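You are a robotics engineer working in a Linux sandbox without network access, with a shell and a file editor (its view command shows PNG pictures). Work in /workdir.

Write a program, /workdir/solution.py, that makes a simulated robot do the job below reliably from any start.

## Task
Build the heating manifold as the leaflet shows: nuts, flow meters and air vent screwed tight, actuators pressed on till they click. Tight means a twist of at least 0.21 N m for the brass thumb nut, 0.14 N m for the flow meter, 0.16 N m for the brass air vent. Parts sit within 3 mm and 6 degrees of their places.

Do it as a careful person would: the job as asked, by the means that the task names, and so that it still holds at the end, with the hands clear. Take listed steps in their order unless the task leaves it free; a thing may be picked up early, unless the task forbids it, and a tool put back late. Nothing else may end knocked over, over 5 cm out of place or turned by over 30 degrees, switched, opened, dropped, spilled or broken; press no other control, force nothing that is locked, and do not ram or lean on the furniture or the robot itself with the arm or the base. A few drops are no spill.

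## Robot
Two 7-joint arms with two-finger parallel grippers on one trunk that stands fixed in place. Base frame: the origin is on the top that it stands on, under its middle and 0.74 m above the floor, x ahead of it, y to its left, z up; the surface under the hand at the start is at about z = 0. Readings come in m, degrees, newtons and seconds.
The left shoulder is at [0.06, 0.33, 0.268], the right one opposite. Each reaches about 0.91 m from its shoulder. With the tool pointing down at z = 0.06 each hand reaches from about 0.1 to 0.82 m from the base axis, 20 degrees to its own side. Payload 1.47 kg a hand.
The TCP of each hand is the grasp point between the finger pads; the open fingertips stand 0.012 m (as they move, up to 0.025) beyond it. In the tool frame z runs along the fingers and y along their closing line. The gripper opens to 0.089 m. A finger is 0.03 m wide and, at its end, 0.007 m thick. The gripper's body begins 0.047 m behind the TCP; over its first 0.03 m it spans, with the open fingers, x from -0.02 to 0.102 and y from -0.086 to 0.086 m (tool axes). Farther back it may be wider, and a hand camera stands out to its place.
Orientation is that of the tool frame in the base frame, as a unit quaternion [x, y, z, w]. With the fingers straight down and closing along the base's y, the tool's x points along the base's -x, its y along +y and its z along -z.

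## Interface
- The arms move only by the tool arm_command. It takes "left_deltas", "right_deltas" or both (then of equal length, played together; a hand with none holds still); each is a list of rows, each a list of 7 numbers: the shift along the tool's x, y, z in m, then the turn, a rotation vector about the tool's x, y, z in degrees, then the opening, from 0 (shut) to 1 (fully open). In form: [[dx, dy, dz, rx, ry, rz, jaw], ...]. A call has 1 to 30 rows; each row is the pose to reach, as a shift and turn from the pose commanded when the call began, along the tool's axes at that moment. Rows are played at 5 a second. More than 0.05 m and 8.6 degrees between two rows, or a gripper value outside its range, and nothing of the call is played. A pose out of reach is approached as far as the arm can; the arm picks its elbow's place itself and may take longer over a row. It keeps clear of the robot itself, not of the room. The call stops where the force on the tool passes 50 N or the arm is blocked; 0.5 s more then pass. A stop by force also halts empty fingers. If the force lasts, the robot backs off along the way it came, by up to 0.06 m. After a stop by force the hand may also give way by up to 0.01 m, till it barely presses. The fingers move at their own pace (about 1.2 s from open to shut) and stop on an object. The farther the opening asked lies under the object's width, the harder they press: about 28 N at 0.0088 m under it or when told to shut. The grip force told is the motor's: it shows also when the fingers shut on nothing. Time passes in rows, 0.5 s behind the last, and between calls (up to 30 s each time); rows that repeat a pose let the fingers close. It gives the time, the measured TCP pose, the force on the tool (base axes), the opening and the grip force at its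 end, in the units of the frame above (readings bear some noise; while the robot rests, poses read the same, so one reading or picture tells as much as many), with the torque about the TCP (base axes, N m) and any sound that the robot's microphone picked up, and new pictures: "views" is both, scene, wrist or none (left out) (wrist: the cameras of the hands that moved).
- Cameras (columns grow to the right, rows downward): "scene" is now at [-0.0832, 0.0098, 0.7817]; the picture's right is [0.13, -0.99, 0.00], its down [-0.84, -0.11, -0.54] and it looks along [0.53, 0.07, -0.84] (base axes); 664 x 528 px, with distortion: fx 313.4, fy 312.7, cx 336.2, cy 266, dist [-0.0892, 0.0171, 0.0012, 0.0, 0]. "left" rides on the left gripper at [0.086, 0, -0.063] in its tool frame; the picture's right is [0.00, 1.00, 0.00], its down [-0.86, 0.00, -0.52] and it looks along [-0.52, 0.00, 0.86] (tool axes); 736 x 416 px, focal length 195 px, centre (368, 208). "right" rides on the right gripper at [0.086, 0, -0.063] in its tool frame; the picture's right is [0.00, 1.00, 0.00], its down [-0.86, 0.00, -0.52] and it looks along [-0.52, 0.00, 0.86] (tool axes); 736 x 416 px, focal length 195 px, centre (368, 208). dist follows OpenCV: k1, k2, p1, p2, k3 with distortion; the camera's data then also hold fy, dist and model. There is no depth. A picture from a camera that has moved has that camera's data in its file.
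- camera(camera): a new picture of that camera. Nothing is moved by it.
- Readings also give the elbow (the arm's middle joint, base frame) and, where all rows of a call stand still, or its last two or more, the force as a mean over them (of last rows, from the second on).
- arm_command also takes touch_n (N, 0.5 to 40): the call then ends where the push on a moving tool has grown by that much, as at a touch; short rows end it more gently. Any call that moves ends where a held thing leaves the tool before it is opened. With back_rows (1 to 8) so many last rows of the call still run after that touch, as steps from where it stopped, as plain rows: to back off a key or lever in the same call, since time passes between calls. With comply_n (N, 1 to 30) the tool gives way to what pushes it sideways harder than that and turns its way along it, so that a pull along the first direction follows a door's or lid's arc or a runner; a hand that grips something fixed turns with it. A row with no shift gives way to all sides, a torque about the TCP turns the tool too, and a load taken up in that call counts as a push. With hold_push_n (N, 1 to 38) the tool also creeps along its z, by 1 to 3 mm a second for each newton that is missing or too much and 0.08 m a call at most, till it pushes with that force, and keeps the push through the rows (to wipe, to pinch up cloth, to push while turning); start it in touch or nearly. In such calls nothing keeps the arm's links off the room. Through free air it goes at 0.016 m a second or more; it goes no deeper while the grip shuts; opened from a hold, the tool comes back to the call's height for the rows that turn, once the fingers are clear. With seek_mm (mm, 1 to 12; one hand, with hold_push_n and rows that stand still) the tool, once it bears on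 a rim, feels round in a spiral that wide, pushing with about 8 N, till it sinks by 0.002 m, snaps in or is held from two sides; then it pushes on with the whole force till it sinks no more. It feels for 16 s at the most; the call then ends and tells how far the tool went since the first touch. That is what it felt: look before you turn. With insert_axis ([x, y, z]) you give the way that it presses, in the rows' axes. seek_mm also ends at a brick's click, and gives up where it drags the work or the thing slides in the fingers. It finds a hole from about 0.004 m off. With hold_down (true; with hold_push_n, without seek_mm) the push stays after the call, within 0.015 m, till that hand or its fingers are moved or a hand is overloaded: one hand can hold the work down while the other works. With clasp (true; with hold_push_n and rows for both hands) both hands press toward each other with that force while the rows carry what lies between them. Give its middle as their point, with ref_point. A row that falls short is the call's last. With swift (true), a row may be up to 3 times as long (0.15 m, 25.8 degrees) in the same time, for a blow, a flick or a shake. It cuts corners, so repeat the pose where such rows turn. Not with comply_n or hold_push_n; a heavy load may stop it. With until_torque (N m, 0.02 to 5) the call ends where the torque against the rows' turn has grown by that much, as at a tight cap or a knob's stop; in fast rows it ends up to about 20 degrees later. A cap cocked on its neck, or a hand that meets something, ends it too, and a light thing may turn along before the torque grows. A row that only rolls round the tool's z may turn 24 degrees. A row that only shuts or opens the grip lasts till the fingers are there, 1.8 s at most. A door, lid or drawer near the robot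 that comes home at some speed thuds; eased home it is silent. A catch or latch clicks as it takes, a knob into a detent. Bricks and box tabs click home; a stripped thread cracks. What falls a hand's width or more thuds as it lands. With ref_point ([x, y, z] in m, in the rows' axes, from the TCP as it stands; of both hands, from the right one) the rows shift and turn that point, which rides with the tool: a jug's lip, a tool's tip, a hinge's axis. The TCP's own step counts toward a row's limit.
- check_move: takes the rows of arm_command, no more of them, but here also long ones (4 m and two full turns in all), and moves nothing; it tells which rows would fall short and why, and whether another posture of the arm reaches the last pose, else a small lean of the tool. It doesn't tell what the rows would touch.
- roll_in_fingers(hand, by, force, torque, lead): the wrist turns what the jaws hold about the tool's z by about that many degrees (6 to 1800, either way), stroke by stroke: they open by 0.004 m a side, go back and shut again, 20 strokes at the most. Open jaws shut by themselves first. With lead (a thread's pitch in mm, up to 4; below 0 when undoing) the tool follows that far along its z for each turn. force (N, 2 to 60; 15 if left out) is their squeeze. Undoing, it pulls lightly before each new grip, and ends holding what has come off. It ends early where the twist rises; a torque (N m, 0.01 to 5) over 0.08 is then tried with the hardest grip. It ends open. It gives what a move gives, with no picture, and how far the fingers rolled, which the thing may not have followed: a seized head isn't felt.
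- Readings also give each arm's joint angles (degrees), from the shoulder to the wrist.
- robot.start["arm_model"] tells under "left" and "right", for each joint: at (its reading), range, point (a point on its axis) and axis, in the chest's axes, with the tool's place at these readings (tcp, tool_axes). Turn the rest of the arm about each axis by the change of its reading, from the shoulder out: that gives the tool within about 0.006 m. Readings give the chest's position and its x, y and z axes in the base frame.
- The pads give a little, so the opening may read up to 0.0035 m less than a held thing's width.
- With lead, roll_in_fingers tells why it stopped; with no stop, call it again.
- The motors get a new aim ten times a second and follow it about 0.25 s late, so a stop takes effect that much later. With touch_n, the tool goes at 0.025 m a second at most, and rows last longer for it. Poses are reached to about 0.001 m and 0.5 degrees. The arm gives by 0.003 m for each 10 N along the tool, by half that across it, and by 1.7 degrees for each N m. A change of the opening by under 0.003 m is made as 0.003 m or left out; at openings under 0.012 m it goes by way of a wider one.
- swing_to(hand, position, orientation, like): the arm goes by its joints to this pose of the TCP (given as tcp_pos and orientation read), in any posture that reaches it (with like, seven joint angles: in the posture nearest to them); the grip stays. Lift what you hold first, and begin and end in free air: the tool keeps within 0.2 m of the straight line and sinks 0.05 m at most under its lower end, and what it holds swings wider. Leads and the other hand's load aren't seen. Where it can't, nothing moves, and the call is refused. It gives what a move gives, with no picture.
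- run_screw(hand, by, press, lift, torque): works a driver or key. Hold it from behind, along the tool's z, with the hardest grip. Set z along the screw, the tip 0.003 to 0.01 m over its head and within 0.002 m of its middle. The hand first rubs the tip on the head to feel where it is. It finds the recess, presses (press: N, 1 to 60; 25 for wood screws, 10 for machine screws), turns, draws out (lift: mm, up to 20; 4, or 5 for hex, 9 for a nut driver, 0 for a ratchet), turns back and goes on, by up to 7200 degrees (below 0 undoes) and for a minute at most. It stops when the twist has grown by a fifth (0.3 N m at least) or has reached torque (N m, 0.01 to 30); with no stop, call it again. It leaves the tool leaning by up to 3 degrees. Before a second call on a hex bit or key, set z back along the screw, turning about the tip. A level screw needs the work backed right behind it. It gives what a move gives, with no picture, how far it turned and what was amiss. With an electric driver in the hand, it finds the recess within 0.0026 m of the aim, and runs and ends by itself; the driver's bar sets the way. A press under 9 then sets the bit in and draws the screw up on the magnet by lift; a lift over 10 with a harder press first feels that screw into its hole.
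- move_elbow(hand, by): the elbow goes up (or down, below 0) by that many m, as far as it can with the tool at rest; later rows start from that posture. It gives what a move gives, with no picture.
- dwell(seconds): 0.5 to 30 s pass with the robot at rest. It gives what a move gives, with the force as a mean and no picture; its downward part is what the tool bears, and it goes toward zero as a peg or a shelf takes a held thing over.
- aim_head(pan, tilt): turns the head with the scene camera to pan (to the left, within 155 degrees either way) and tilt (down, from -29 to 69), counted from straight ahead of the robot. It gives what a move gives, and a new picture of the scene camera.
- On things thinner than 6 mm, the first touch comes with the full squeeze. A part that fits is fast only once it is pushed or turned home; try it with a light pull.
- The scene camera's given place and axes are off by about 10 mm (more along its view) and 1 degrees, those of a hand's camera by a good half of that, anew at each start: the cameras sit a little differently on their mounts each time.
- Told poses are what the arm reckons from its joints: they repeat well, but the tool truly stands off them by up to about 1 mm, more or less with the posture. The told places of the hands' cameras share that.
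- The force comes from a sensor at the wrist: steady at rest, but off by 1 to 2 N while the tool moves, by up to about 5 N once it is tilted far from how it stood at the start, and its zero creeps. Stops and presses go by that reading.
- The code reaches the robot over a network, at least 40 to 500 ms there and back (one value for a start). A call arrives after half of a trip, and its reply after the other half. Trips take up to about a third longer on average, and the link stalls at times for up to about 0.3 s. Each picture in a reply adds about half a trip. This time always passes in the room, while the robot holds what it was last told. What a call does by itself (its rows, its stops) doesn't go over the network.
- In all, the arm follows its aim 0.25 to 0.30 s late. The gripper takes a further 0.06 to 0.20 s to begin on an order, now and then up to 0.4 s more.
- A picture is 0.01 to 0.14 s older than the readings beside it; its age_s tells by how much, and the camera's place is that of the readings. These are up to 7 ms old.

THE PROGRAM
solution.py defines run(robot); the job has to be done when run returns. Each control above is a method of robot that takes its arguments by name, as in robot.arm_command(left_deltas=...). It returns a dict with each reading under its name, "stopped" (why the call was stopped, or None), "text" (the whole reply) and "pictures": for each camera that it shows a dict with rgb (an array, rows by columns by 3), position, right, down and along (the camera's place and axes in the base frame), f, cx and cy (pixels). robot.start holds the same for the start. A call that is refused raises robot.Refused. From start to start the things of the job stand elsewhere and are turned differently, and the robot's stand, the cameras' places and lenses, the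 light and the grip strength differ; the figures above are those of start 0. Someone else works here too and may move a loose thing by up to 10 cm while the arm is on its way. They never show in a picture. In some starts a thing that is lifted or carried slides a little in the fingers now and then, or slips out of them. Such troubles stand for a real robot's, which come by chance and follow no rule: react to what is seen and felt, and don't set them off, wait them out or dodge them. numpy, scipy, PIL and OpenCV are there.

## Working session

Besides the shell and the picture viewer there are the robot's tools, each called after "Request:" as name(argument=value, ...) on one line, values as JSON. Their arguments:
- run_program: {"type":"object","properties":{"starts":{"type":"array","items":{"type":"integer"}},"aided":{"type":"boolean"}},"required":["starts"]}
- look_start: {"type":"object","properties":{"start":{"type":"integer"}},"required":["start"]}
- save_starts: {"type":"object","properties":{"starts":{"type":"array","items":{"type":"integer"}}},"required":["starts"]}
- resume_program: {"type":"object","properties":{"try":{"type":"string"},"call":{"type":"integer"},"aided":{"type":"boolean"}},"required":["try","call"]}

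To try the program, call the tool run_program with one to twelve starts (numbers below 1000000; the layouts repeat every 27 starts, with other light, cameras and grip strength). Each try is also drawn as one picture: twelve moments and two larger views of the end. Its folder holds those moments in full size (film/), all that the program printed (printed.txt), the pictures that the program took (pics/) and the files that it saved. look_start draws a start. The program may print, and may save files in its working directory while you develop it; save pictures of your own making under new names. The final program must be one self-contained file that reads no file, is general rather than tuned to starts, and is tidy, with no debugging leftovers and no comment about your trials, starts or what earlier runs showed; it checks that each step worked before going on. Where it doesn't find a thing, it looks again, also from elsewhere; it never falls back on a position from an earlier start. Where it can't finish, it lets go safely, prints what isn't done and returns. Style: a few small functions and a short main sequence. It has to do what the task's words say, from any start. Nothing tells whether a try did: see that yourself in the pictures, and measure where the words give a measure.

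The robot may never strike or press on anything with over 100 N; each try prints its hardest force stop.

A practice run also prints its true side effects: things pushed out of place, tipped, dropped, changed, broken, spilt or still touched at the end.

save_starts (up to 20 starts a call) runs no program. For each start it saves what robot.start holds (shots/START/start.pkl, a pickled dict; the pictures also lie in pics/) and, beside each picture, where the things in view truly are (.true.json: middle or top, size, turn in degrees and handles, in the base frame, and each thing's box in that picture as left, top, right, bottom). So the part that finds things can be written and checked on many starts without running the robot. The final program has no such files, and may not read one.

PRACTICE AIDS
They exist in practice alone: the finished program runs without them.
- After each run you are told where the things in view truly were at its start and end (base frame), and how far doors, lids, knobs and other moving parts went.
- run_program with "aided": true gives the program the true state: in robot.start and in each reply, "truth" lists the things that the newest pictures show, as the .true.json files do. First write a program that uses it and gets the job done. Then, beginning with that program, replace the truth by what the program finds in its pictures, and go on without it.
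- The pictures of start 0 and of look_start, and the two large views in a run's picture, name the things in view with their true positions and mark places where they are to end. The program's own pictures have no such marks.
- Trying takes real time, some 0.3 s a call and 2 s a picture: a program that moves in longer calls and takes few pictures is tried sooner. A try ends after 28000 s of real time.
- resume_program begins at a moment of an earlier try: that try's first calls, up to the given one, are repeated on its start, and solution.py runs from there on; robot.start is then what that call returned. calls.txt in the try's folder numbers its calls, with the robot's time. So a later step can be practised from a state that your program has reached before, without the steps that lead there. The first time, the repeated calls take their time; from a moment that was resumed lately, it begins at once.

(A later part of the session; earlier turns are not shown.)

```bash
cd /workdir; cat dev/p4_plan.py
```

```text
# ---------------------------------------------------------------- grasps

# Where round parts can be held: the height on their axis, their width there, how far the fingertips should pass that
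# place and how far at least, the least and greatest slant of the tool (0 is from the part's top, 90 from its side), and
# how far that place may lie off the middle of the pads. A part is mounted from the first of its holds.
HOLDS = {
    "nut": [(9.7, 28, 5, -0.5, 0, 180, 10)],
    "collar": [(6.5, 30.6, 4.5, -2.5, 0, 180, 10)],
    "meter": [(21, 19, 4, 2, 0, 25, 0), (0, 25, 9, 4, 60, 120, 0), (7, 25, 9, 2, 25, 180, 10), (32, 19, 7, 3, 50, 110, 0),
              (49, 14, 6, 2, 50, 130, 10)],
    "vent": [(39, 30, 8, 4, 0, 25, 0), (12, 30, 12, 5, 60, 120, 0), (28, 30, 12, 3, 25, 180, 10), (44, 30, 12, 3, 50, 130, 0)],
    "actuator": [(38, 42, 9, 4, 0, 25, 0), (10, 42, 14, 5, 60, 120, 0), (22, 42, 14, 3, 25, 180, 10), (38, 42, 14, 3, 50, 130, 0)],
    "red thermometer": [(26, 36, 6, -1, 0, 180, 10), (6, 7, 7, 5, 150, 180, 0)],
}
HOLDS["blue thermometer"] = HOLDS["red thermometer"]
DOWN = pointing_down(0)


class Grasp:
    """The tool's pose in a part's frame. `fits` says that the part can be mounted from it, `cost` how awkward it is."""

    def __init__(self, point, R, width, bite, least, fits, cost):
        self.pose = Pose(np.array(point) * MM - R[:, 2] * (fingertip(width * MM) - bite * MM), R)
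        self.width, self.leeway, self.fits, self.cost = width * MM, (bite - least) * MM, fits, cost
        self.sideways = R[2, 2] > -0.6

    def shallower(self, by):
        other = copy.copy(self)
        other.pose, other.leeway, other.cost = self.pose.back(by), self.leeway - by, self.cost + 4 * by / MM
        other.fits = self.fits and (other.leeway > 2 * MM or by < 0.5 * MM)
        return other


def grasps(kind, up, fitting=False):
    """The ways to hold a part, or only those that it can be mounted from; `up` is given in the part's frame."""
    found = round_grasps(kind, up, fitting) if kind in ROUND else beam_grasps(kind)
    return [grasp for grasp in found if grasp.fits or not fitting]


def round_grasps(kind, up, fitting):
    lean, facing = round(angle(up, Z)), np.degrees(np.arctan2(up[1], up[0]))
    slants = {0, 12, 24} if fitting else {0, 180} | {lean + more for more in (-42, -33, -24, -12, 0, 12, 24, 33, 42)}
    length = SHAPES[kind].corners[:, 2].max() / MM
    flat = length < 35
    steepest = 54 if "thermometer" in kind else 25 if fitting or lean < 8 or not flat else -1
    for rank, (height, width, bite, least, low, high, off) in enumerate(HOLDS[kind]):
        for slant, roll, flip in itertools.product(slants, range(0, 360, 15), (0, 180)):
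            R = spin(Z, facing + roll) @ spin(Y, slant) @ DOWN @ spin(Z, flip)
            if low <= slant <= high and not (flip and slant in (0, 180)) and (R[:, 2] @ up < -0.69 or fitting):
                for aside in {0, -off, off}:
                    fits = slant <= steepest and not rank and not aside
                    cost = 1.3 * slant if fits else 25 * rank + flip / 9 + abs(aside) + 0.3 * abs(slant - 90 * (not flat))
                    yield Grasp(Z * height + R[:, 0] * aside, R, width, bite, least, fits, cost)
    for roll, flip in itertools.product(range(0, 360, 10), (0, 180)) if not flat else ():
        yield Grasp(Z * length / 2, spin(Z, facing + roll) @ spin(X, 90) @ spin(Z, flip), length, 9, 2, False, 90)


def beam_grasps(kind):
    if kind == "strap":
        holds = [(x, 5, roll, 0, 20, 5.5, -1) for x in range(-60, 61, 15) for roll in (0, 180)]
        holds += [(x, 5, roll, 0, 10, 7, 3) for x in (-30, 30) for roll in (-90, 90)]
    else:
        holds = [(x, 0, 0, 0, 32, 10, -4) for x in range(-45, 46, 15)]
        holds += [(0, 25, 0, turn, 16 if kind == "red bar" else 25, 4.5, 1.5) for turn in (0, 90)]
        holds += [(x, -3.5, roll, 0, 69, 10, 5) for x in (0, -25, 25) for roll in (-90, 90)]
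    for (x, z, roll, turn, width, bite, least), slant, flip in itertools.product(holds, (0, -15, 15, -28, 28, -40, 40), (0, 180)):
        R = spin(X, roll) @ spin(Z, turn) @ spin(Y, slant) @ DOWN @ spin(Z, flip)
        fits = roll == 0 and abs(slant) < 30 and abs(x) < 50
        yield Grasp([x, 0, z], R, width, bite, least, fits, 0.7 * abs(x) + abs(slant) + 60 * (z > 20))


def hand_for(tool, width, spare):
    return Thing("hand", tool, hand_shape(round(width, 3), round(min(width + spare, FULL_OPEN), 3)))


def gap_between(mover, points):
    """How near the points come to the moving thing, up to 20 mm."""
    points = points[np.linalg.norm(points - mover.middle, axis=1) < mover.shape.reach + 20 * MM]
    return mover.distance(points).min(initial=20 * MM)


class Bench:
    """What is known of the bench: the fixed things, the base, and the parts, loose or mounted (by their seats)."""

    def __init__(self, base):
        self.origin, self.base, self.loose, self.mounted, self.fast = base, Thing("base", base), [], {}, set()
        self.robot = Thing("robot", Pose())
        self.fixed = [self.robot, Thing("fixtures", base), Thing("leaflet", base @ Pose([0.127, 0, -0.006], spin(Y, 30)))]
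        self.low, self.high = np.array([-0.02, base.p[1] - 0.555]), base.p[:2] + [0.27, 0.555]

    def on_plate(self, points, margin=0.0):
        return (np.abs(self.base.pose.local(points)[..., :2]) < np.array([0.085, 0.15]) + margin).all(-1)

    def ground(self, points, margin=0.0):
        x, y, _ = np.moveaxis(self.origin.local(points), -1, 0)
        return np.where(self.on_plate(points, margin), PLATE_TOP, MAT_TOP * ((x > -0.2 - margin) & (np.abs(y) < 0.43 + margin)))

    def floors(self, grid):
        ground = self.ground(grid)
        return [(z, ground == z) for z in np.unique(ground)]

    def in_the_way(self, thing):
        """Whether a loose thing lies on the plate, or where the ends of the bars stand out over it."""
        x, y, _ = np.abs(self.base.pose.local(thing.corners)).T
        return self.on_plate(thing.middle) or ((x < 0.072) & (y < 0.166)).any()

    def due(self, kinds):
        """The loose things that may be taken next for a part of these kinds; what lies in the way comes first."""
        blocking = list(filter(self.in_the_way, self.loose))
        return [thing for thing in blocking if thing.kind not in kinds] or blocking or [thing for thing in self.loose if thing.kind in kinds]

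    def mount(self, seat, lengthwise=0.0):
        """Notes that a part is on this seat: at its final place if it is fast, else where it rests."""
        place = self.place_of(seat, JOINTS[seat.kind].rest * (seat not in self.fast))
        self.mounted[seat] = Thing(seat.kind, place @ Pose(X * lengthwise))
        self.mounted[seat].mounted = True

    @property
    def assembly(self):
        return [self.base, *self.mounted.values()]

    def place_of(self, seat, above=0.0):
        """The pose of a part on this seat, or so many mm above it."""
        support = next(thing for thing in self.assembly if thing.kind == seat.support)
        return support.pose @ Pose(np.array([seat.x, seat.y, seat.z + above]) * MM, spin(Z, seat.turn))

    def others(self, *but):
        return [thing for thing in self.fixed + self.assembly + self.loose if thing not in but]

    def obstacles(self, near, reach, *but):
        points = np.vstack([thing.corners for thing in self.others(*but)])
        return points[np.linalg.norm((points - near)[:, :2], axis=1) < reach]

    def headroom(self, thing):
        corners = thing.corners
        return (corners[:, 2] - self.ground(corners, 3 * MM)).min()

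    def missing(self, arms=()):
        known = self.loose + self.assembly + [arm.held for arm in arms if arm.held]
        counts = {kind: count - sum(thing.kind == kind for thing in known) for kind, count in PARTS.items()}
        return {kind: count for kind, count in counts.items() if count > 0}


def cheapest(options, *surcharges):
    """Yields the (cost, ...) options, cheapest first. Each surcharge is worked out only when needed; None rules an option out."""
    queue = [(option[0], k, 0) for k, option in enumerate(options)]
    heapq.heapify(queue)
    while queue:
        cost, k, stage = heapq.heappop(queue)
        if stage == len(surcharges):
            yield (cost, *options[k][1:])
        elif (extra := surcharges[stage](*options[k][1:])) is not None:
            heapq.heappush(queue, (cost + extra, k, stage + 1))


def crowding(gap):
    """The cost of passing this near to something; None where it would be pushed hard."""
    return None if gap < -1.5 * MM else 2.2 * max(0.0, 6 - gap / MM) ** 2


def plan_pick(bench, thing, arms, *but):
    """The best (cost, arm, grasp, spare opening) to take a loose thing with, or None."""
    points, options = bench.obstacles(thing.middle, 0.25, thing, *but), []
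    for full, spare in itertools.product(grasps(thing.kind, thing.pose.R[2]), (0.016, 0.009)):
        tool = thing.pose @ full.pose
        tilt, half = angle(tool.axis, -Z), full.width / 2
        if tilt < 46:
            tips = tool([[x * MM, y, fingertip(full.width)] for x in range(-15, 16, 5) for y in np.outer((-1, 1), (half, half + spare / 2 + 7 * MM)).flat])
            grasp = full.shallower(max(0.0, (bench.ground(tips, 3 * MM) + 1.8 * MM - tips[:, 2]).max() / -tool.axis[2]))
            tool = thing.pose @ grasp.pose
            for arm in arms if grasp.leeway >= 0 and clear_of_robot(tool) else ():
                if arm.kinematics.within_reach(tool):
                    options.append((grasp.cost + tilt + arm.effort(tool) + 70 * (not grasp.fits) + 12 * (spare < 0.01), arm, grasp, spare))

    def awkwardness(arm, grasp, spare):
        hand = hand_for(thing.pose @ grasp.pose, grasp.width, spare)
        return crowding(gap_between(hand, points)) if bench.headroom(hand) > MM else None

    def detour(arm, grasp, _):
        if (strain := arm.strain(thing.pose @ grasp.pose, 0.07)) is not None:
            return strain + 60 * (grasp.sideways and not grasp.fits and not passable(thing.kind, grasp))

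    return next(cheapest(options, awkwardness, detour), None)


def plan_next(bench, wanted, arms):
    """Which loose thing to take, and its plan: the easiest of the wanted ones, or a neighbour that hems one of them in."""
    options = [(plan[0], thing, plan) for thing in wanted if (plan := plan_pick(bench, thing, arms))]
    if all(cost > 240 for cost, _, _ in options):
        for thing, other in itertools.product(wanted, bench.loose):
            if other not in wanted and thing.distance(other.corners).min() < 0.03:
                if (freed := plan_pick(bench, thing, arms, other)) and (plan := plan_pick(bench, other, arms)):
                    options.append((freed[0] + 0.3 * plan[0] + 70, other, plan))
    return min(options, key=lambda option: option[0], default=(0, None, None))[1:]


def plan_push(bench, thing, arms):
    """For a thing that cannot be gripped where it lies: the arm, and where its shut fingers begin and end a push into the open."""
    points, options = bench.obstacles(thing.middle, 0.3), []
    inward = (bench.origin([-0.15, 0, 0]) - thing.middle) * [1, 1, 0]
    for veer, heading, lean, arm in itertools.product(range(-80, 81, 20), range(0, 360, 30), (0, -20, 20, -35), arms):
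        way, R = unit(spin(Z, veer) @ inward), pointing_down(heading, lean)
        behind = ((thing.middle - thing.corners) @ way).max() + 0.022
        begin = Pose(thing.middle - behind * way - fingertip(0) * R[:, 2], R)
        if clear_of_robot(begin) and arm.kinematics.within_reach(begin):
            options.append((abs(veer) + abs(lean) + 30 * abs(R[:, 0] @ way) + arm.effort(begin), arm, begin, 0.06 * way))

    def lowered(begin, stroke):
        room = min(bench.headroom(hand_for(pose, 0, 0)) for pose in (begin, begin.shifted(stroke)))
        return begin.shifted(Z * (2.5 * MM - room))

    room = lambda arm, begin, stroke: crowding(gap_between(hand_for(lowered(begin, stroke), 0, 0), points))
    for _, arm, begin, stroke in cheapest(options, room, lambda arm, begin, stroke: arm.strain(lowered(begin, stroke), 0.06),
                                          lambda arm, begin, stroke: arm.strain(lowered(begin, stroke).shifted(stroke), 0.04)):
        return arm, lowered(begin, stroke), lowered(begin, stroke).shifted(stroke)
    raise Trouble(f"the {thing.kind} cannot be got at")


def plan_approach(bench, arm, place, tool, width, turns, *but):
    """Of the given turns of a part about its axis at this place, the pose that suits the hand best; `tool` is in the part's frame."""
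    points, options = bench.obstacles(place.p, 0.25, *but), []
    for turn in turns:
        goal = place @ Pose(R=spin(Z, turn))
        options.append((arm.effort(goal @ tool), goal))

    def awkwardness(goal):
        hand = hand_for(goal @ tool, width, 0.010)
        return crowding(gap_between(hand, points)) if bench.headroom(hand) > MM else None

    for _, goal in cheapest(options, awkwardness, lambda goal: arm.strain(goal @ tool, 0.06)):
        return goal
    raise Trouble(f"there is no room for the {arm.side} hand")


def plan_laying_down(bench, arm):
    """A pose for the held part on the mat, in the open and near the middle."""
    points, options = bench.obstacles(bench.origin.p, 1), []
    spots = bench.origin([[x, y, 0.03] for x in np.arange(-0.165, 0.07, 0.025) for y in np.arange(-0.375, 0.38, 0.025)])
    room = np.array([np.linalg.norm((points - spot)[:, :2], axis=1).min() for spot in spots])
    costs = 1500 * np.maximum(0, 0.075 - room) + 40 * np.abs(spots[:, 1]) + 1000 * bench.on_plate(spots)
    for k, heading in itertools.product(np.argsort(costs)[:25], range(0, 360, 45)):
        thing = arm.held.at(Pose(R=pointing_down(heading)) @ arm.held.pose)
        thing = at_rest(thing.moved(shift=spots[k] - thing.middle), bench.ground)
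        options.append((costs[k] + arm.effort(thing.pose @ arm.held.pose.inv()), thing))

    def awkwardness(thing):
        hand = hand_for(thing.pose @ arm.held.pose.inv(), arm.width, 0.012)
        return None if bench.in_the_way(thing) else crowding(min(gap_between(hand, points), gap_between(thing, points) - 4 * MM))

    for _, thing in cheapest(options, awkwardness, lambda thing: arm.strain(thing.pose @ arm.held.pose.inv(), 0.06)):
        return thing
    raise Trouble(f"there is no room to lay the {arm.held.kind} down")


def taking_grasps(kind, giving, width):
    """The grasps, best first, from which a part can be mounted and that leave room for the hand that gives it."""
    points = hand_for(giving, width, 0.012).corners
    options = [(grasp.cost + 20 * abs(grasp.pose.R[:, 1] @ giving.R[:, 1]), grasp) for grasp in grasps(kind, -giving.axis, True)]
    options = sorted(options, key=lambda option: option[0])[:120]
    room = lambda grasp: crowding(gap_between(hand_for(grasp.pose, grasp.width, 0.014), points) + 1.5 * MM)
    return (grasp for cost, grasp in cheapest(options, room) if cost < 90)


def passable(kind, grasp):
    return grasp.sideways and next(taking_grasps(kind, grasp.pose, grasp.width), None) is not None


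def plan_handover(bench, giver, taker):
    """The taker's grasp, and the part's pose in the air where both hands can meet."""
    part, giving, options = giver.held, hand_for(giver.held.pose.inv(), giver.width, 0.012), []
    for rank, grasp in enumerate(itertools.islice(taking_grasps(part.kind, giving.pose, giver.width), 6)):
        between = unit(grasp.pose.axis - giving.pose.axis)
        below = grasp.pose.axis + giving.pose.axis
        below = unit(below if np.linalg.norm(below) > 0.3 else np.cross(between, giving.pose.R[:, 1]))
        axes = np.array([np.cross(between, below), between, below])
        movers = [part.at(Pose()), giving, hand_for(grasp.pose, grasp.width, 0.014)]
        for roll, x in itertools.product((0, -15, 15, -30, 30, 180), (0.27, 0.33, 0.40)):
            R = spin(Y, roll) @ np.diag([-giver.sign, giver.sign, -1.0]) @ axes
            options.append((4 * rank + abs(roll) / 4 + 60 * x, grasp, Pose([x, 0, 0.12] - R @ (grasp.pose.p + giving.pose.p) / 2, R), movers))

    def raised(pose, movers):
        return pose.shifted(Z * max(lift_needed(bench, mover.at(pose @ mover.pose)) for mover in movers))

    def strain(grasp, pose, movers):
        pose = raised(pose, movers)
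        costs = giver.strain(pose @ giving.pose, 0.08), taker.strain(pose @ grasp.pose, 0.07)
        return None if None in costs else sum(costs)

    for _, grasp, pose, movers in cheapest(options, strain):
        return grasp, raised(pose, movers)
    raise Trouble(f"the {part.kind} cannot be passed to the other hand")


def lift_needed(bench, mover, *but):
    """How far the thing has to rise to stand well clear over everything beneath it."""
    corners = mover.corners
    points = bench.obstacles(mover.middle, mover.shape.reach + 0.02, bench.robot, *but)
    cells = lambda p: (np.floor(p[:, :2] / 0.015) @ [1000, 1]).astype(int) + 100000
    tops = np.full(200000, PLATE_TOP)
    for offset in (dx + dy for dx in (-1000, 0, 1000) for dy in (-1, 0, 1)):
        np.maximum.at(tops, cells(points) + offset, points[:, 2])
    return max(0.0, (tops[cells(corners)] + 0.02 - corners[:, 2]).max())


def clear_height(bench, arm, goal):
    """How high the TCP has to pass for the hand and its load to stay over everything on the way to the goal."""
    if np.linalg.norm((goal.p - arm.aim.p)[:2]) < 0.02 and np.linalg.norm(rotvec(arm.aim.R.T @ goal.R)) < 0.3:
        return 0.0
    hand = hand_for(Pose(), min(arm.width, arm.opening), abs(arm.width - arm.opening))
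    sweep = np.vstack([body.corners @ pose.R.T for body in (hand, arm.held) if body for pose in (arm.aim, goal)])
    low = sweep[sweep[:, 2] < sweep[:, 2].min() + 0.08]
    way = cKDTree([pose.p[:2] for pose in arm.through(*arm.route(goal))])
    points = bench.obstacles(goal.p, 2, bench.robot)
    beneath = way.query(points[:, :2])[0] < np.linalg.norm(low[:, :2], axis=1).max() + 0.02
    return points[beneath, 2].max(initial=PLATE_TOP) + 0.025 - low[:, 2].min()


def plan_overhead(arm, point):
    """A pose in which the hand points down at the point, turned as little as may be."""
    poses = [(lean, Pose(point, pointing_down(heading, lean))) for heading in range(0, 360, 15) for lean in (0, -25, 25)]
    for _, pose in cheapest([(arm.effort(pose) + abs(lean), pose) for lean, pose in poses], lambda pose: arm.strain(pose.back(0.1))):
        return pose.back(0.03)
    return arm.aim


def plan_views(bench, arm, thing, tool):
    """Two tool poses to look at the thing from: one to a side of the way to the grasp, one on it."""
    upright = turn_onto(tool.axis, -Z) @ tool.R

    def first_reached(offsets):
        for R, (x, y) in itertools.product((upright, tool.R), offsets):
            view = Pose(thing.middle + R @ [x, y, -0.1], R)
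            view = view.shifted(Z * lift_needed(bench, hand_for(view, FULL_OPEN, 0)))
            if arm.strain(view) is not None:
                return [view]
        return []

    aside = first_reached([(-0.1, 0), (-0.05, 0.08), (-0.05, -0.08), (0.05, 0), (0, 0.05), (0, -0.05)])
    return aside + (first_reached([(0, 0)]) or [tool.back(0.07)])
```

```bash
cd /workdir; cat dev/p5_work.py
```

```text
# ---------------------------------------------------------------- looking and handling

def note(*words):
    pass


def eye_at(x, y, z, heading, lean):
    """The tool pose that puts the camera at this place."""
    R = pointing_down(heading, lean)
    return Pose(np.array([x, y, z]) - R @ CAMERA.p, R)


class Cell:
    """Both arms at the bench."""

    def __init__(self, robot):
        self.arms = [Arm(robot, "left"), Arm(robot, "right")]
        self.bench, self.busy, self.dropped, self.rolled = None, self.arms[0], False, {}

    def other(self, arm):
        return self.arms[arm is self.arms[0]]

    def go(self, arm, goal):
        arm.travel(goal, clear_height(self.bench, arm, goal) if self.bench else 0.3)

    def park(self, arm):
        if not arm.parked():
            self.go(arm, arm.home)

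    def use(self, arm):
        self.park(self.other(arm))
        self.busy = arm
        return arm

    # ------------------------------------------------------------ looking

    def calibrate(self, shift):
        """Each hand camera looks at the base from four sides; returns these pictures."""
        taken, bases, centre = [], [], np.array([0.4, 0.02])
        for arm in self.arms:
            pictures, arm.mount = [], Pose()
            for x, y, z, heading, lean in ((-0.12, 0, 0.3, 0, 0), (-0.02, 0.08, 0.21, -90, 12), (0.04, 0, 0.26, -180, 18), (-0.02, -0.08, 0.2, -270, 18)):
                self.use(arm).travel(eye_at(centre[0] + x + shift, centre[1] + arm.sign * y + shift, z, heading * arm.sign, lean), 0.0)
                pictures.append(arm.look())
                centre = rough_base(pictures[0]).pose.p[:2]
            arm.mount, base, miss = calibrate(pictures)
            note(arm.side, "base", base.p / MM, np.degrees(rotvec(base.R)[2]), "miss", miss, arm.mount.p / MM)
            if miss > 0.8:
                raise Trouble("the base was not seen clearly")
            for picture in pictures:
                picture.camera = picture.told @ arm.mount
            taken += pictures
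            bases.append(base)
        self.bench = Bench(bases[0].nudged(bases[0].step_to(bases[1]) / 2))
        return taken

    def survey(self, shift, pictures=()):
        """Looks over the whole bench for the loose parts."""
        pictures = list(pictures)
        for arm in (self.busy, self.other(self.busy)):
            for x, y, heading in ((0.17, 0.09, 0), (0.27, 0.27, -90), (0.17, 0.5, -45), (0.33, 0.44, -90), (0.5, 0.45, -90), (0.47, 0.25, -90)):
                view = eye_at(x + shift, arm.sign * y + shift, 0.27, heading * arm.sign, 12)
                if arm.strain(view) is not None:
                    self.use(arm).travel(view, 0.22)
                    pictures.append(arm.look())
        self.bench.loose = []
        for picture in pictures:
            picture.explain(self.bench.assembly)
        self.search(pictures, self.bench.low, self.bench.high)
        note("found", *(seen(thing) for thing in self.bench.loose), self.bench.missing(self.arms))

    def search(self, pictures, low, high):
        """Looks in the pictures for the parts whose places are not known: on the bench and, after a drop, on the assembly."""
        bench, centre = self.bench, self.bench.base.pose.p[:2]
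        areas = [(bench.assembly, bench.low, bench.high, bench.floors)]
        if self.dropped and bench.mounted:
            areas.append(([], centre - (0.11, 0.18), centre + (0.11, 0.18), lambda grid: [(z, True) for z in np.arange(0.015, 0.115, 0.012)]))
        for (hidden, near, far, floors), (bars, cell) in itertools.product(areas, ((True, 6 * MM), (False, 3 * MM))):
            near, far = np.maximum(low, near), np.minimum(high, far)
            while (far > near + 0.03).all() and (wanted := {kind: n for kind, n in bench.missing(self.arms).items() if (kind in BARS) == bars}):
                survey = Survey(pictures, bench.fixed + hidden + bench.loose, near, far, floors, cell)
                found = find(wanted, survey, pictures, bench.others(), bench.ground, self.dropped)
                bench.loose += found
                if not found:
                    break

    def look_at(self, arm, thing, tool):
        """Two close pictures of a thing, on the way to this pose of the tool."""
        arm.opening, pictures = FULL_OPEN, []
        for view in plan_views(self.bench, arm, thing, tool):
            self.go(arm, view)
            pictures.append(arm.look())
        return pictures

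    def refresh(self, pictures, centre, reach):
        """Brings the loose parts around the centre up to date; someone may have moved them."""
        bench = self.bench
        for picture in pictures:
            picture.explain(bench.assembly)
        for old in sorted(bench.loose, key=lambda thing: thing.distance(centre)):
            others, distance = bench.others(old), old.distance(centre)
            clear = distance < 0.1 and all(picture.shows(old.corners, others).mean() > 0.7 for picture in pictures)
            if distance <= 0 or clear and (distance < 0.06 or merit(old, pictures, others) < 0):
                new = polished(old, pictures, others, bench.ground)
                bench.loose.remove(old)
                if merit(new, pictures, others) > 0:
                    bench.loose.append(new)
                else:
                    note("gone", seen(old), likeness(new, pictures, others))
        self.search(pictures, centre[:2] - reach, centre[:2] + reach)

    def track(self, pictures, near, *others):
        """Finds where the assembly stands now, as its plate is loose on the mat."""
        bench = self.bench
        things = [thing for thing in bench.assembly if thing.distance(near) < 0.06 or thing.kind == "base"]
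        others = [*others, *bench.others(*things)]
        motion = align(things, pictures, others, Pose(near), (0.004, 0.004, 1e-5, 1e-5, 1e-5, 0.015), (6, 4, 3, 2, 2), 0.07)
        for thing in bench.assembly:
            thing.pose = motion @ thing.pose
        note("track", (motion(near) - near)[:2] / MM, np.degrees(rotvec(motion.R)[2]), "base", bench.base.pose.p[:2] / MM,
             *(likeness(thing, pictures, bench.others(thing)) for thing in things[:3]))

    # ------------------------------------------------------------ handling

    def pick(self, kinds):
        """Takes the easiest loose part of these kinds, or a thing that is in its way; returns the arm that holds it."""
        bench = self.bench
        for turn in range(4):
            if not (wanted := bench.due(kinds)):
                break
            thing, plan = plan_next(bench, wanted, self.arms)
            if not plan:
                self.push(wanted[turn % len(wanted)])
                continue
            arm = self.use(plan[1])
            pictures = self.look_at(arm, thing, thing.pose @ plan[2].pose)
            record("look", thing, arm)
            self.refresh(pictures, thing.middle, 0.15 + thing.shape.reach)
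            for same in bench.loose:
                if same.kind == thing.kind and np.linalg.norm(same.middle - thing.middle) < 0.025:
                    if (now := plan_pick(bench, same, [arm])) and (turn or now[0] < plan[0] + 60):
                        self.take(same, *now)
                        return arm
        raise Trouble(f"no {' or '.join(kinds)} was found that can be taken")

    def push(self, thing):
        """Has a close look at a thing that cannot be gripped, and if that is still so, pushes it towards the open."""
        for pushing in (False, True):
            arm, begin, end = plan_push(self.bench, thing, self.arms)
            if pushing:
                self.use(arm).opening = 0.0
                self.go(arm, begin.back(0.05))
                if arm.feel(begin, 5) < 3 * MM:
                    arm.feel(end, 10)
                note("push", seen(thing), (arm.pose.p - begin.p) / MM)
                arm.failed.append(begin)
                arm.play(arm.line(arm.aim.back(0.04), 0.01))
            self.refresh(self.look_at(self.use(arm), thing, begin), thing.middle, 0.15)
            thing = min(self.bench.loose, key=lambda other: np.linalg.norm(other.middle - thing.middle) + (other.kind != thing.kind))
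            if plan_pick(self.bench, thing, self.arms):
                return

    def take(self, thing, cost, arm, grasp, spare):
        tool = thing.pose @ grasp.pose
        note("take", seen(thing), arm.side, "tilt", round(angle(tool.axis, -Z)), "cost", round(cost), "fits", int(grasp.fits), "spare", spare / MM)
        arm.opening = min(grasp.width + spare, FULL_OPEN)
        self.go(arm, tool.back(0.055))
        self.bench.loose.remove(thing)
        unloaded = arm.force[2]
        self.close_on(arm, thing, grasp)
        arm.move(arm.aim.shifted(Z * 0.008), 0.004)
        if unloaded - arm.force[2] > (13 if thing.kind in BARS else 6):
            arm.failed.append(tool)
            arm.feel(arm.aim.shifted(Z * -0.008), 20)
            arm.let_go()
            raise Trouble(f"the {thing.kind} is caught on something")
        arm.move(arm.aim.shifted(Z * 0.02).back(0.04), 0.02)
        self.check_hold(arm, arm.look())

    def close_on(self, arm, thing, grasp):
        tool = thing.pose @ grasp.pose
        short = arm.feel(tool, 7)
        if short < grasp.leeway + 2 * MM:
            arm.grip(grasp.width - 0.011)
            if abs(arm.width - grasp.width + 0.5 * MM) < (3 if grasp.fits else 6) * MM:
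                miss = tool.local(arm.pose.p) * [1, 0, 1]
                arm.held, arm.grasp, arm.held_width = thing.at((grasp.pose @ Pose(miss)).inv()), grasp, arm.width
                arm.hanging = arm.downward()
                return
        arm.failed.append(tool)
        note("short", short / MM, "width", arm.width / MM, grasp.width / MM)
        raise Trouble(f"the fingers did not close on the {thing.kind}")

    def check_hold(self, arm, picture):
        """Looks whether the part has slid in the fingers, in one of the ways that it has hung since the last look."""
        thing, ways = arm.held.at(picture.tool @ arm.held.pose), (arm.hanging, unit(arm.hanging + arm.downward()), arm.downward())
        slides = np.array([way * by * MM for way in ways for by in range(19)])
        colours, edges = likeness(thing, [picture], [], np.eye(3)[None], slides @ picture.tool.R.T)
        scores = colours + 2 * edges
        record("hold", thing, arm)
        note("hold", seen(thing), colours[0], edges[0], arm.width / MM, *(["SLID", slides[scores.argmax()] / MM, scores.max() - scores[0]] * int(scores.max() > scores[0] + 0.3)))
        if scores.max() > scores[0] + 0.3:
            arm.held.pose = arm.held.pose.shifted(0.8 * slides[scores.argmax()])
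        arm.hanging = arm.downward()

    def hand_over(self, giver):
        """Passes the part to the other hand, so that it is held in a way from which it can be mounted."""
        taker = self.other(giver)
        grasp, pose = plan_handover(self.bench, giver, taker)
        self.go(giver, pose @ giver.held.pose.inv())
        taker.opening = min(grasp.width + 0.016, FULL_OPEN)
        taker.travel((pose @ grasp.pose).back(0.07), taker.aim.p[2])
        taker.move((pose @ grasp.pose).back(0.04))
        pictures, hands = [giver.look(), taker.look()], [hand_for(arm.pose, arm.width, 0) for arm in self.arms]
        giver.take_stock()
        self.check_hold(giver, pictures[0])
        expected = giver.held.at(giver.pose @ giver.held.pose)
        record("pass", expected, giver)
        swing = min(0.06, 0.002 / expected.shape.reach)
        thing = settle(expected, pictures, hands, (0.002, 0.0005, 0.002, 0.005, swing, 0.005), giver.pose.R)
        thing = fit(thing, pictures, hands, (0.002, 0.001, 0.002, 0.005, swing, 0.005), (3, 2, 2), giver.pose.R)
        note("pass", seen(expected), "->", seen(thing), likeness(thing, pictures, hands))
        taker.move((thing.pose @ grasp.pose).back(0.04))
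        self.close_on(taker, thing, grasp)
        giver.let_go(0.016, 0.08)
        self.use(taker)
        self.check_hold(taker, taker.look())
        return taker

    def fetch(self, kinds):
        """Clears the site and gets a part of these kinds into a hand, ready to be mounted; returns that arm."""
        for _ in range(7):
            arm = next((arm for arm in self.arms if arm.held), None) or self.pick(kinds)
            checkpoint(self, "p")
            if arm.held.kind in kinds and not any(map(self.bench.in_the_way, self.bench.loose)):
                if arm.grasp.fits:
                    return arm
                if passable(arm.held.kind, arm.grasp):
                    return self.hand_over(arm)
            self.lay_down(arm)
        raise Trouble(f"no good hold was had on a {' or '.join(kinds)}")

    def lay_down(self, arm):
        thing = plan_laying_down(self.bench, self.use(arm))
        tool = thing.pose @ arm.held.pose.inv()
        self.go(arm, tool.shifted(Z * 0.025))
        arm.feel(tool.shifted(Z * -0.008), 4, 0.002)
        self.bench.loose.append(thing)
        arm.let_go()
        note("laid down", seen(thing))

    def empty_hands(self):
        """Brings the hands into the clear, and lays down what they hold."""
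        for arm in self.arms:
            arm.take_stock()
        for arm in sorted(self.arms, key=lambda arm: bool(arm.held)):
            if arm.held and not self.other(arm).held:
                arm.rise(0.055)
                self.lay_down(arm)
            elif not arm.parked():
                arm.held = None
                arm.grip(arm.width + 0.012)
                arm.play(arm.line(arm.aim.back(0.04), 0.02))

    def recover(self):
        """After a mishap: empties the hands, and looks for what has gone astray, where it happened and around the assembly."""
        spots = [np.r_[self.busy.pose.p[:2], 0.02], *self.bench.base.pose([[0, 0.08, 0.05], [0, -0.08, 0.05]])]
        self.empty_hands()
        for spot in spots:
            if self.bench.missing(self.arms):
                self.dropped, arm = True, self.use(self.busy)
                self.refresh(self.look_at(arm, Thing("nut", Pose(spot)), plan_overhead(arm, spot + Z * 0.05)), spot, 0.2)
```

```bash
cd /workdir; cat dev/p6_job.py; cat dev/harness.py; cat tmp/mk.py; cat tmp/edit.py
```

```text
# ---------------------------------------------------------------- the job

def slide_on(cell, arm, seat):
    """Brings the held part over its seat and feels it down past the rim."""
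    bench, joint = cell.bench, JOINTS[seat.kind]
    turns = range(0, 360, 15) if seat.kind in ROUND else (0, 180) if seat.kind == "strap" else (0,)
    resting = bench.place_of(seat, joint.rest)
    turn = resting.inv() @ plan_approach(bench, arm, resting, arm.held.pose.inv(), arm.width, turns)
    over = lambda height, offset=0.0: (bench.place_of(seat, height) @ turn @ arm.held.pose.inv()).shifted(offset * MM)
    height = lambda: (arm.pose.p - over(0).p)[2] / MM

    def poke(offset, force):
        up = min(height() + 4, joint.rim + 6)
        arm.follow(arm.line(arm.aim.shifted(Z * max(0, up - height()) * MM)) + [over(up, offset)])
        arm.feel(over(joint.rest - 6, offset), force, 0.003)
        note("poke", offset[:2], height(), (arm.pose.p - over(0).p)[:2] / MM, arm.force)
        return height()

    for first in (0, 45):
        arm.rise(max(0, joint.rim + 10 - height()) * MM * bool(first))
        cell.go(arm, over(joint.rim + 18))
        picture = arm.look()
        cell.check_hold(arm, picture)
        cell.track([picture], bench.place_of(seat).p, arm.held.at(picture.tool @ arm.held.pose))
        drop = joint.rim - joint.rest
        limit = poke(5 * unit(over(0).R[:, 1] * [1, 1, 0]), 3) - 0.55 * drop if drop < 9 else joint.rest + 6
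        for offset in [0 * X] + [1.5 * spin(Z, first + heading) @ X for heading in (0, 180, 90, 270)]:
            if poke(offset, 8) < limit:
                return
    poke(0 * X, 4)
    arm.play([arm.aim] * 10, hold_push_n=8, seek_mm=5, insert_axis=(-arm.aim.R[2]).tolist())
    note("sought", height(), (arm.pose.p - over(0).p)[:2] / MM, tail(arm))
    if height() > limit:
        raise Trouble(f"the {seat.kind} did not slide onto its seat")


def tail(arm):
    return arm.reply["text"].split("head pan")[1][20:130]


def place(cell, seats):
    """Puts a part on one of the seats; returns that seat."""
    arm = cell.fetch(sorted({seat.kind for seat in seats}))
    checkpoint(cell, "h")
    seat = next(seat for seat in seats if seat.kind == arm.held.kind)
    cell.rolled[seat], arm.snaps = 0.0, 0
    slide_on(cell, arm, seat)
    cell.bench.mount(seat)
    arm.let_go(0.010)
    checkpoint(cell, "s")
    return seat


def inspect(cell, seat):
    """Makes sure that the part sits on its seat; if it does not, it counts as loose again."""
    bench, arm, part = cell.bench, cell.busy, cell.bench.mounted[seat]
    pictures = cell.look_at(arm, part, plan_overhead(arm, part.middle))
    del bench.mounted[seat]
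    cell.track(pictures, part.middle, part)
    record("confirm", part, arm)
    others = bench.others()
    bench.mount(seat)
    part = bench.mounted[seat]
    leeway = (0.0005, 0.0005, 0.002, 1e-5, 1e-5, 1e-5) if seat.kind in ROUND else (0.004, 0.001, 0.002, 0.02, 0.02, 0.05)
    found = fit(part, pictures, others, leeway, axes=part.pose.R)
    off, there = part.pose.step_to(found.pose), (np.ravel(likeness(found, pictures, others)) > (0.3, 0.26)).all()
    note("inspect", seen(found), off[:3] / MM, np.degrees(off[3:]), likeness(found, pictures, others))
    astray = np.abs(off[:3]).max() > (2.2 if seat.kind in BARS else 3) * MM or np.linalg.norm(off[3:]) > np.radians(4)
    if not there or astray and seat.kind not in ROUND:
        del bench.mounted[seat]
        bench.fast.discard(seat)
        bench.loose += [found] * int(there)
        raise Trouble(f"the {seat.kind} does not sit on its seat")
    bench.mount(seat, off[0] * (seat.kind in BARS))


def reach_over(cell, arm, part, tool, width):
    """Brings the hand over a mounted part, turned so that it has room; returns the tool's pose at the part."""
    goal = plan_approach(cell.bench, arm, part.pose, tool, width, range(0, 360, 15), part) @ tool
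    cell.go(arm, goal.back(0.05))
    return goal


def tighten(cell, arm, seat):
    """Screws the part down till it holds well over the twist that counts as tight, twice in a row."""
    part, joint = cell.bench.mounted[seat], JOINTS[seat.kind]
    grasp = min(grasps(seat.kind, Z, True), key=lambda grasp: grasp.cost)
    arm.opening = grasp.width + 0.012
    goal = reach_over(cell, arm, part, grasp.pose, grasp.width)
    travel, holds, rolled = 360 * joint.rest / joint.pitch, 0, 0.0
    if arm.feel(goal, 7) < 2.5 * MM:
        while holds < 2 and rolled < 1.6 * travel:
            why = arm.call("roll_in_fingers", hand=arm.side, by=min(travel, 1800), force=20, torque=1.5 * joint.tight, lead=joint.pitch)
            arm.aim, arm.opening = arm.pose, arm.width
            note("roll", arm.pose.p / MM, tail(arm))
            rolled += arm.reply["fingers rolled"]
            holds = holds + 1 if why and "torque" in why else 0
            if why and not holds:
                break
    cell.rolled[seat] += rolled
    arm.let_go(0.004)
    if holds < 2 or cell.rolled[seat] < 0.5 * travel:
        arm.failed.append(goal)
        raise Trouble(f"the {seat.kind} did not get tight")


def click_on(cell, arm, seat):
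    """Presses on the part's top with the shut fingers, harder and harder and giving way sideways, till it clicks."""
    part = cell.bench.mounted[seat]
    arm.opening = 0.014
    goal = reach_over(cell, arm, part, Pose(Z * (part.shape.corners[:, 2].max() + fingertip(arm.opening)), DOWN), arm.opening)
    arm.feel(goal.back(-0.008), 5, 0.003)
    touch, drift = arm.pose.p, 0.0
    for force in range(10, 39, 4):
        if not arm.snaps:
            arm.play([arm.aim.shifted(-drift)] * 6, hold_push_n=force)
            drift = (arm.pose.p - touch - 0.15 * MM * arm.force) * [1, 1, 0]
            note("press", force, arm.pose.p / MM, arm.force, drift / MM, tail(arm))
    arm.rise(0.04)
    if not arm.snaps:
        arm.failed.append(goal)
        raise Trouble(f"the {seat.kind} did not click")


def secure(cell, seat):
    """Checks the part on its seat and makes it fast."""
    joint = JOINTS[seat.kind]
    inspect(cell, seat)
    if joint.rest:
        (tighten if joint.pitch else click_on)(cell, cell.busy, seat)
        cell.bench.mounted[seat].pose = cell.bench.place_of(seat)
    cell.bench.fast.add(seat)


def carry_out(cell, step, mishaps):
    """Fills the seats of one step of the leaflet, and looks over the parts that merely lie in theirs. After a mishap it first takes stock."""
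    bench = cell.bench
    if mishaps:
        cell.recover()
        if mishaps % 4 == 0 or any(seat.kind in bench.missing() for seat in step):
            cell.survey(0.02 * (mishaps % 3 - 1))
    while seats := [seat for seat in step if seat not in bench.fast]:
        checkpoint(cell, -1)
        secure(cell, next((seat for seat in seats if seat in bench.mounted), None) or place(cell, seats))
    for seat in step:
        if not JOINTS[seat.kind].rest:
            inspect(cell, seat)


def persist(action, tries):
    """Calls the action, with the number of mishaps so far, till it works."""
    for mishaps in range(tries):
        try:
            return action(mishaps)
        except Trouble as trouble:
            note("TROUBLE", trouble)
            if mishaps == tries - 1:
                raise


def run(robot):
    cell = Cell(robot)
    try:
        if not restore(cell):
            persist(lambda mishaps: cell.survey(0.0, cell.calibrate(0.015 * mishaps * (-1) ** mishaps)), 4)
        for step in remaining(LEAFLET):
            persist(functools.partial(carry_out, cell, step), 8 + 2 * len(step))
        print("The manifold is built.")
    except Trouble as trouble:
        print(f"Stopped: {trouble}.")
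        print("Not done:", ", ".join(seat.kind for step in LEAFLET for seat in step if not cell.bench or seat not in cell.bench.fast))
        with contextlib.suppress(Trouble):
            persist(lambda _: cell.empty_hands(), 3)
    for arm in cell.arms:
        with contextlib.suppress(Trouble):
            persist(lambda _: cell.park(arm), 2)
"""development wrapper: runs the built source with call logging and notes"""
import sys,time,traceback,pickle,numpy as np
sys.path.insert(0,'/workdir/dev')
from rec import Rec
import build
NAMES={'red bar':'red flow bar','blue bar':'blue return bar','strap':'clamp strap','collar':'red lock collar','nut':'brass thumb nut','meter':'flow meter','vent':'brass air vent','actuator':'white actuator'}
def launch(robot,entry='run',extra='',resume=None):
    src=build.source()+extra;open('src.py','w').write(src)
    g={'__name__':'sol'};exec(compile(src,'src.py','exec'),g)
    robot=Rec(robot);f=open('notes.txt','w');rf=open('records.pkl','wb')
    def fmt(w):
        if isinstance(w,(np.ndarray,tuple)):
            try: a=np.ravel(w).astype(float);return str(np.round(a,2 if np.abs(a).max()<2 else 1).tolist()).replace(' ','')
            except Exception: pass
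        return '%.3g'%w if isinstance(w,float) else str(w).replace('\n',' | ')
    def note(*words): f.write('[%d %.0fs] '%(robot.n,robot.time)+' '.join(map(fmt,words))+'\n');f.flush()
    def seen(t):
        tilt=g['angle'](t.pose.axis,g['Z']);out='%s(%d,%d,%d|%d)'%(t.kind,*np.round(t.middle*1000),round(tilt))
        ts=[u for u in robot.truth if u['name']==NAMES.get(t.kind,t.kind) and np.linalg.norm(u['centre']-t.middle)<0.03]
        if ts:
            u=min(ts,key=lambda u:np.linalg.norm(u['centre']-t.middle));mid=(t.corners.min(0)+t.corners.max(0))/2 if False else t.middle
            out+='{%.1f,%.1f,%.1f|%d}'%(*((u['centre']-mid)*1000),round(u['tilt']-tilt))
        return out
    P=lambda q:(q.p,q.R);T=lambda ts:[(t.kind,*P(t.pose)) for t in ts]
    def snapshot(cell):
        b=cell.bench
        return dict(n=robot.n,model=robot.start['arm_model'],chest=robot.start['chest position'],origin=P(b.origin),base=P(b.base.pose),loose=T(b.loose),
            mounted={tuple(s):T([t])[0] for s,t in b.mounted.items()},busy=cell.arms.index(cell.busy),dropped=cell.dropped,done=[tuple(s) for s in b.fast],rolled={tuple(s):r for s,r in cell.rolled.items()},
            arms=[dict(mount=P(a.mount),opening=a.opening,width=a.width,held=a.held and (a.held.kind,*P(a.held.pose),a.held_width,dict(vars(a.grasp),pose=P(a.grasp.pose)))) for a in cell.arms])
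    cur=[0];DONE=[[]];CELL=[None]
    def record(label,thing,arm):
        pickle.dump(dict(snapshot(CELL[0]),label=label,thing=T([thing])[0],side=arm.side,index=robot.index),rf);rf.flush()
    def checkpoint(cell,k):
        if isinstance(k,int): note('=== step',len(cell.bench.fast))
        pickle.dump(snapshot(cell),open('state_%d.pkl'%robot.n,'wb'))
    st=pickle.load(open('/workdir/runs/%s/state_%s.pkl'%resume,'rb')) if resume else None
    if st: robot.start=dict(robot.start,arm_model=st['model']);robot.start['chest position']=st['chest'];robot.n=st['n']
    def remaining(steps): return [s for s in steps if not set(s)<=CELL[0].bench.fast]
    def restore(cell):
        CELL[0]=cell
        if not st: return False
        load(g,cell,st)
        return True
    g.update(remaining=remaining,checkpoint=checkpoint,restore=restore,note=note,seen=seen,record=record,ROBOT=robot)
    try: g[entry](robot)
    except Exception:
        note('EXC',traceback.format_exc());print(traceback.format_exc()[-200:])
    note('end real %.0f cpu %.0f'%(time.time()-robot.t0,time.process_time()))
def load(g,cell,st):
    Pose,Thing=g['Pose'],g['Thing'];b=cell.bench=g['Bench'](Pose(*st['origin']));b.base.pose=Pose(*st['base'])
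    b.loose=[Thing(k,Pose(p,R)) for k,p,R in st['loose']];b.mounted={g['Seat'](*s):Thing(k,Pose(p,R)) for s,(k,p,R) in st['mounted'].items()}
    for a,d in zip(cell.arms,st['arms']):
        a.mount=Pose(*d['mount']);a.opening=d['opening'];h=d['held'];a.held,a.held_width,a.grasp=(Thing(h[0],Pose(h[1],h[2])),h[3],g['Grasp'].__new__(g['Grasp'])) if h else (None,0,None)
        if h: vars(a.grasp).update(h[4],pose=Pose(*h[4]['pose']))
    if cell.arms: cell.busy=cell.arms[st['busy']]
    cell.dropped=st['dropped'];b.fast={g['Seat'](*s) for s in st['done']};cell.rolled={s:0. for s in b.mounted};cell.rolled.update({g['Seat'](*s):r for s,r in st.get('rolled',{}).items()})
    for t in b.mounted.values(): t.mounted=True
"""mk.py [run step] [entry extra-file]: writes the dev wrapper solution.py"""
import sys
a=sys.argv[1:]
res=',resume=(%r,%r)'%(a[0],a[1]) if a and a[0]!='-' else ''
ex=',%r,open(%r).read()'%(a[2],'/workdir/'+a[3]) if len(a)>2 else ''
open('/workdir/solution.py','w').write("import sys;sys.path.insert(0,'/workdir/dev')\nimport harness\ndef run(robot): harness.launch(robot%s%s)\n"%(ex,res))
def sub(p,pairs):
    s=open(p).read()
    for a,b in pairs:
        assert s.count(a)==1,(p,a,s.count(a))
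        s=s.replace(a,b)
    open(p,'w').write(s)
def between(p,a,b,new):
    s=open(p).read();i=s.index(a);j=s.index(b,i) if b else len(s)
    open(p,'w').write(s[:i]+new+s[j:])
```

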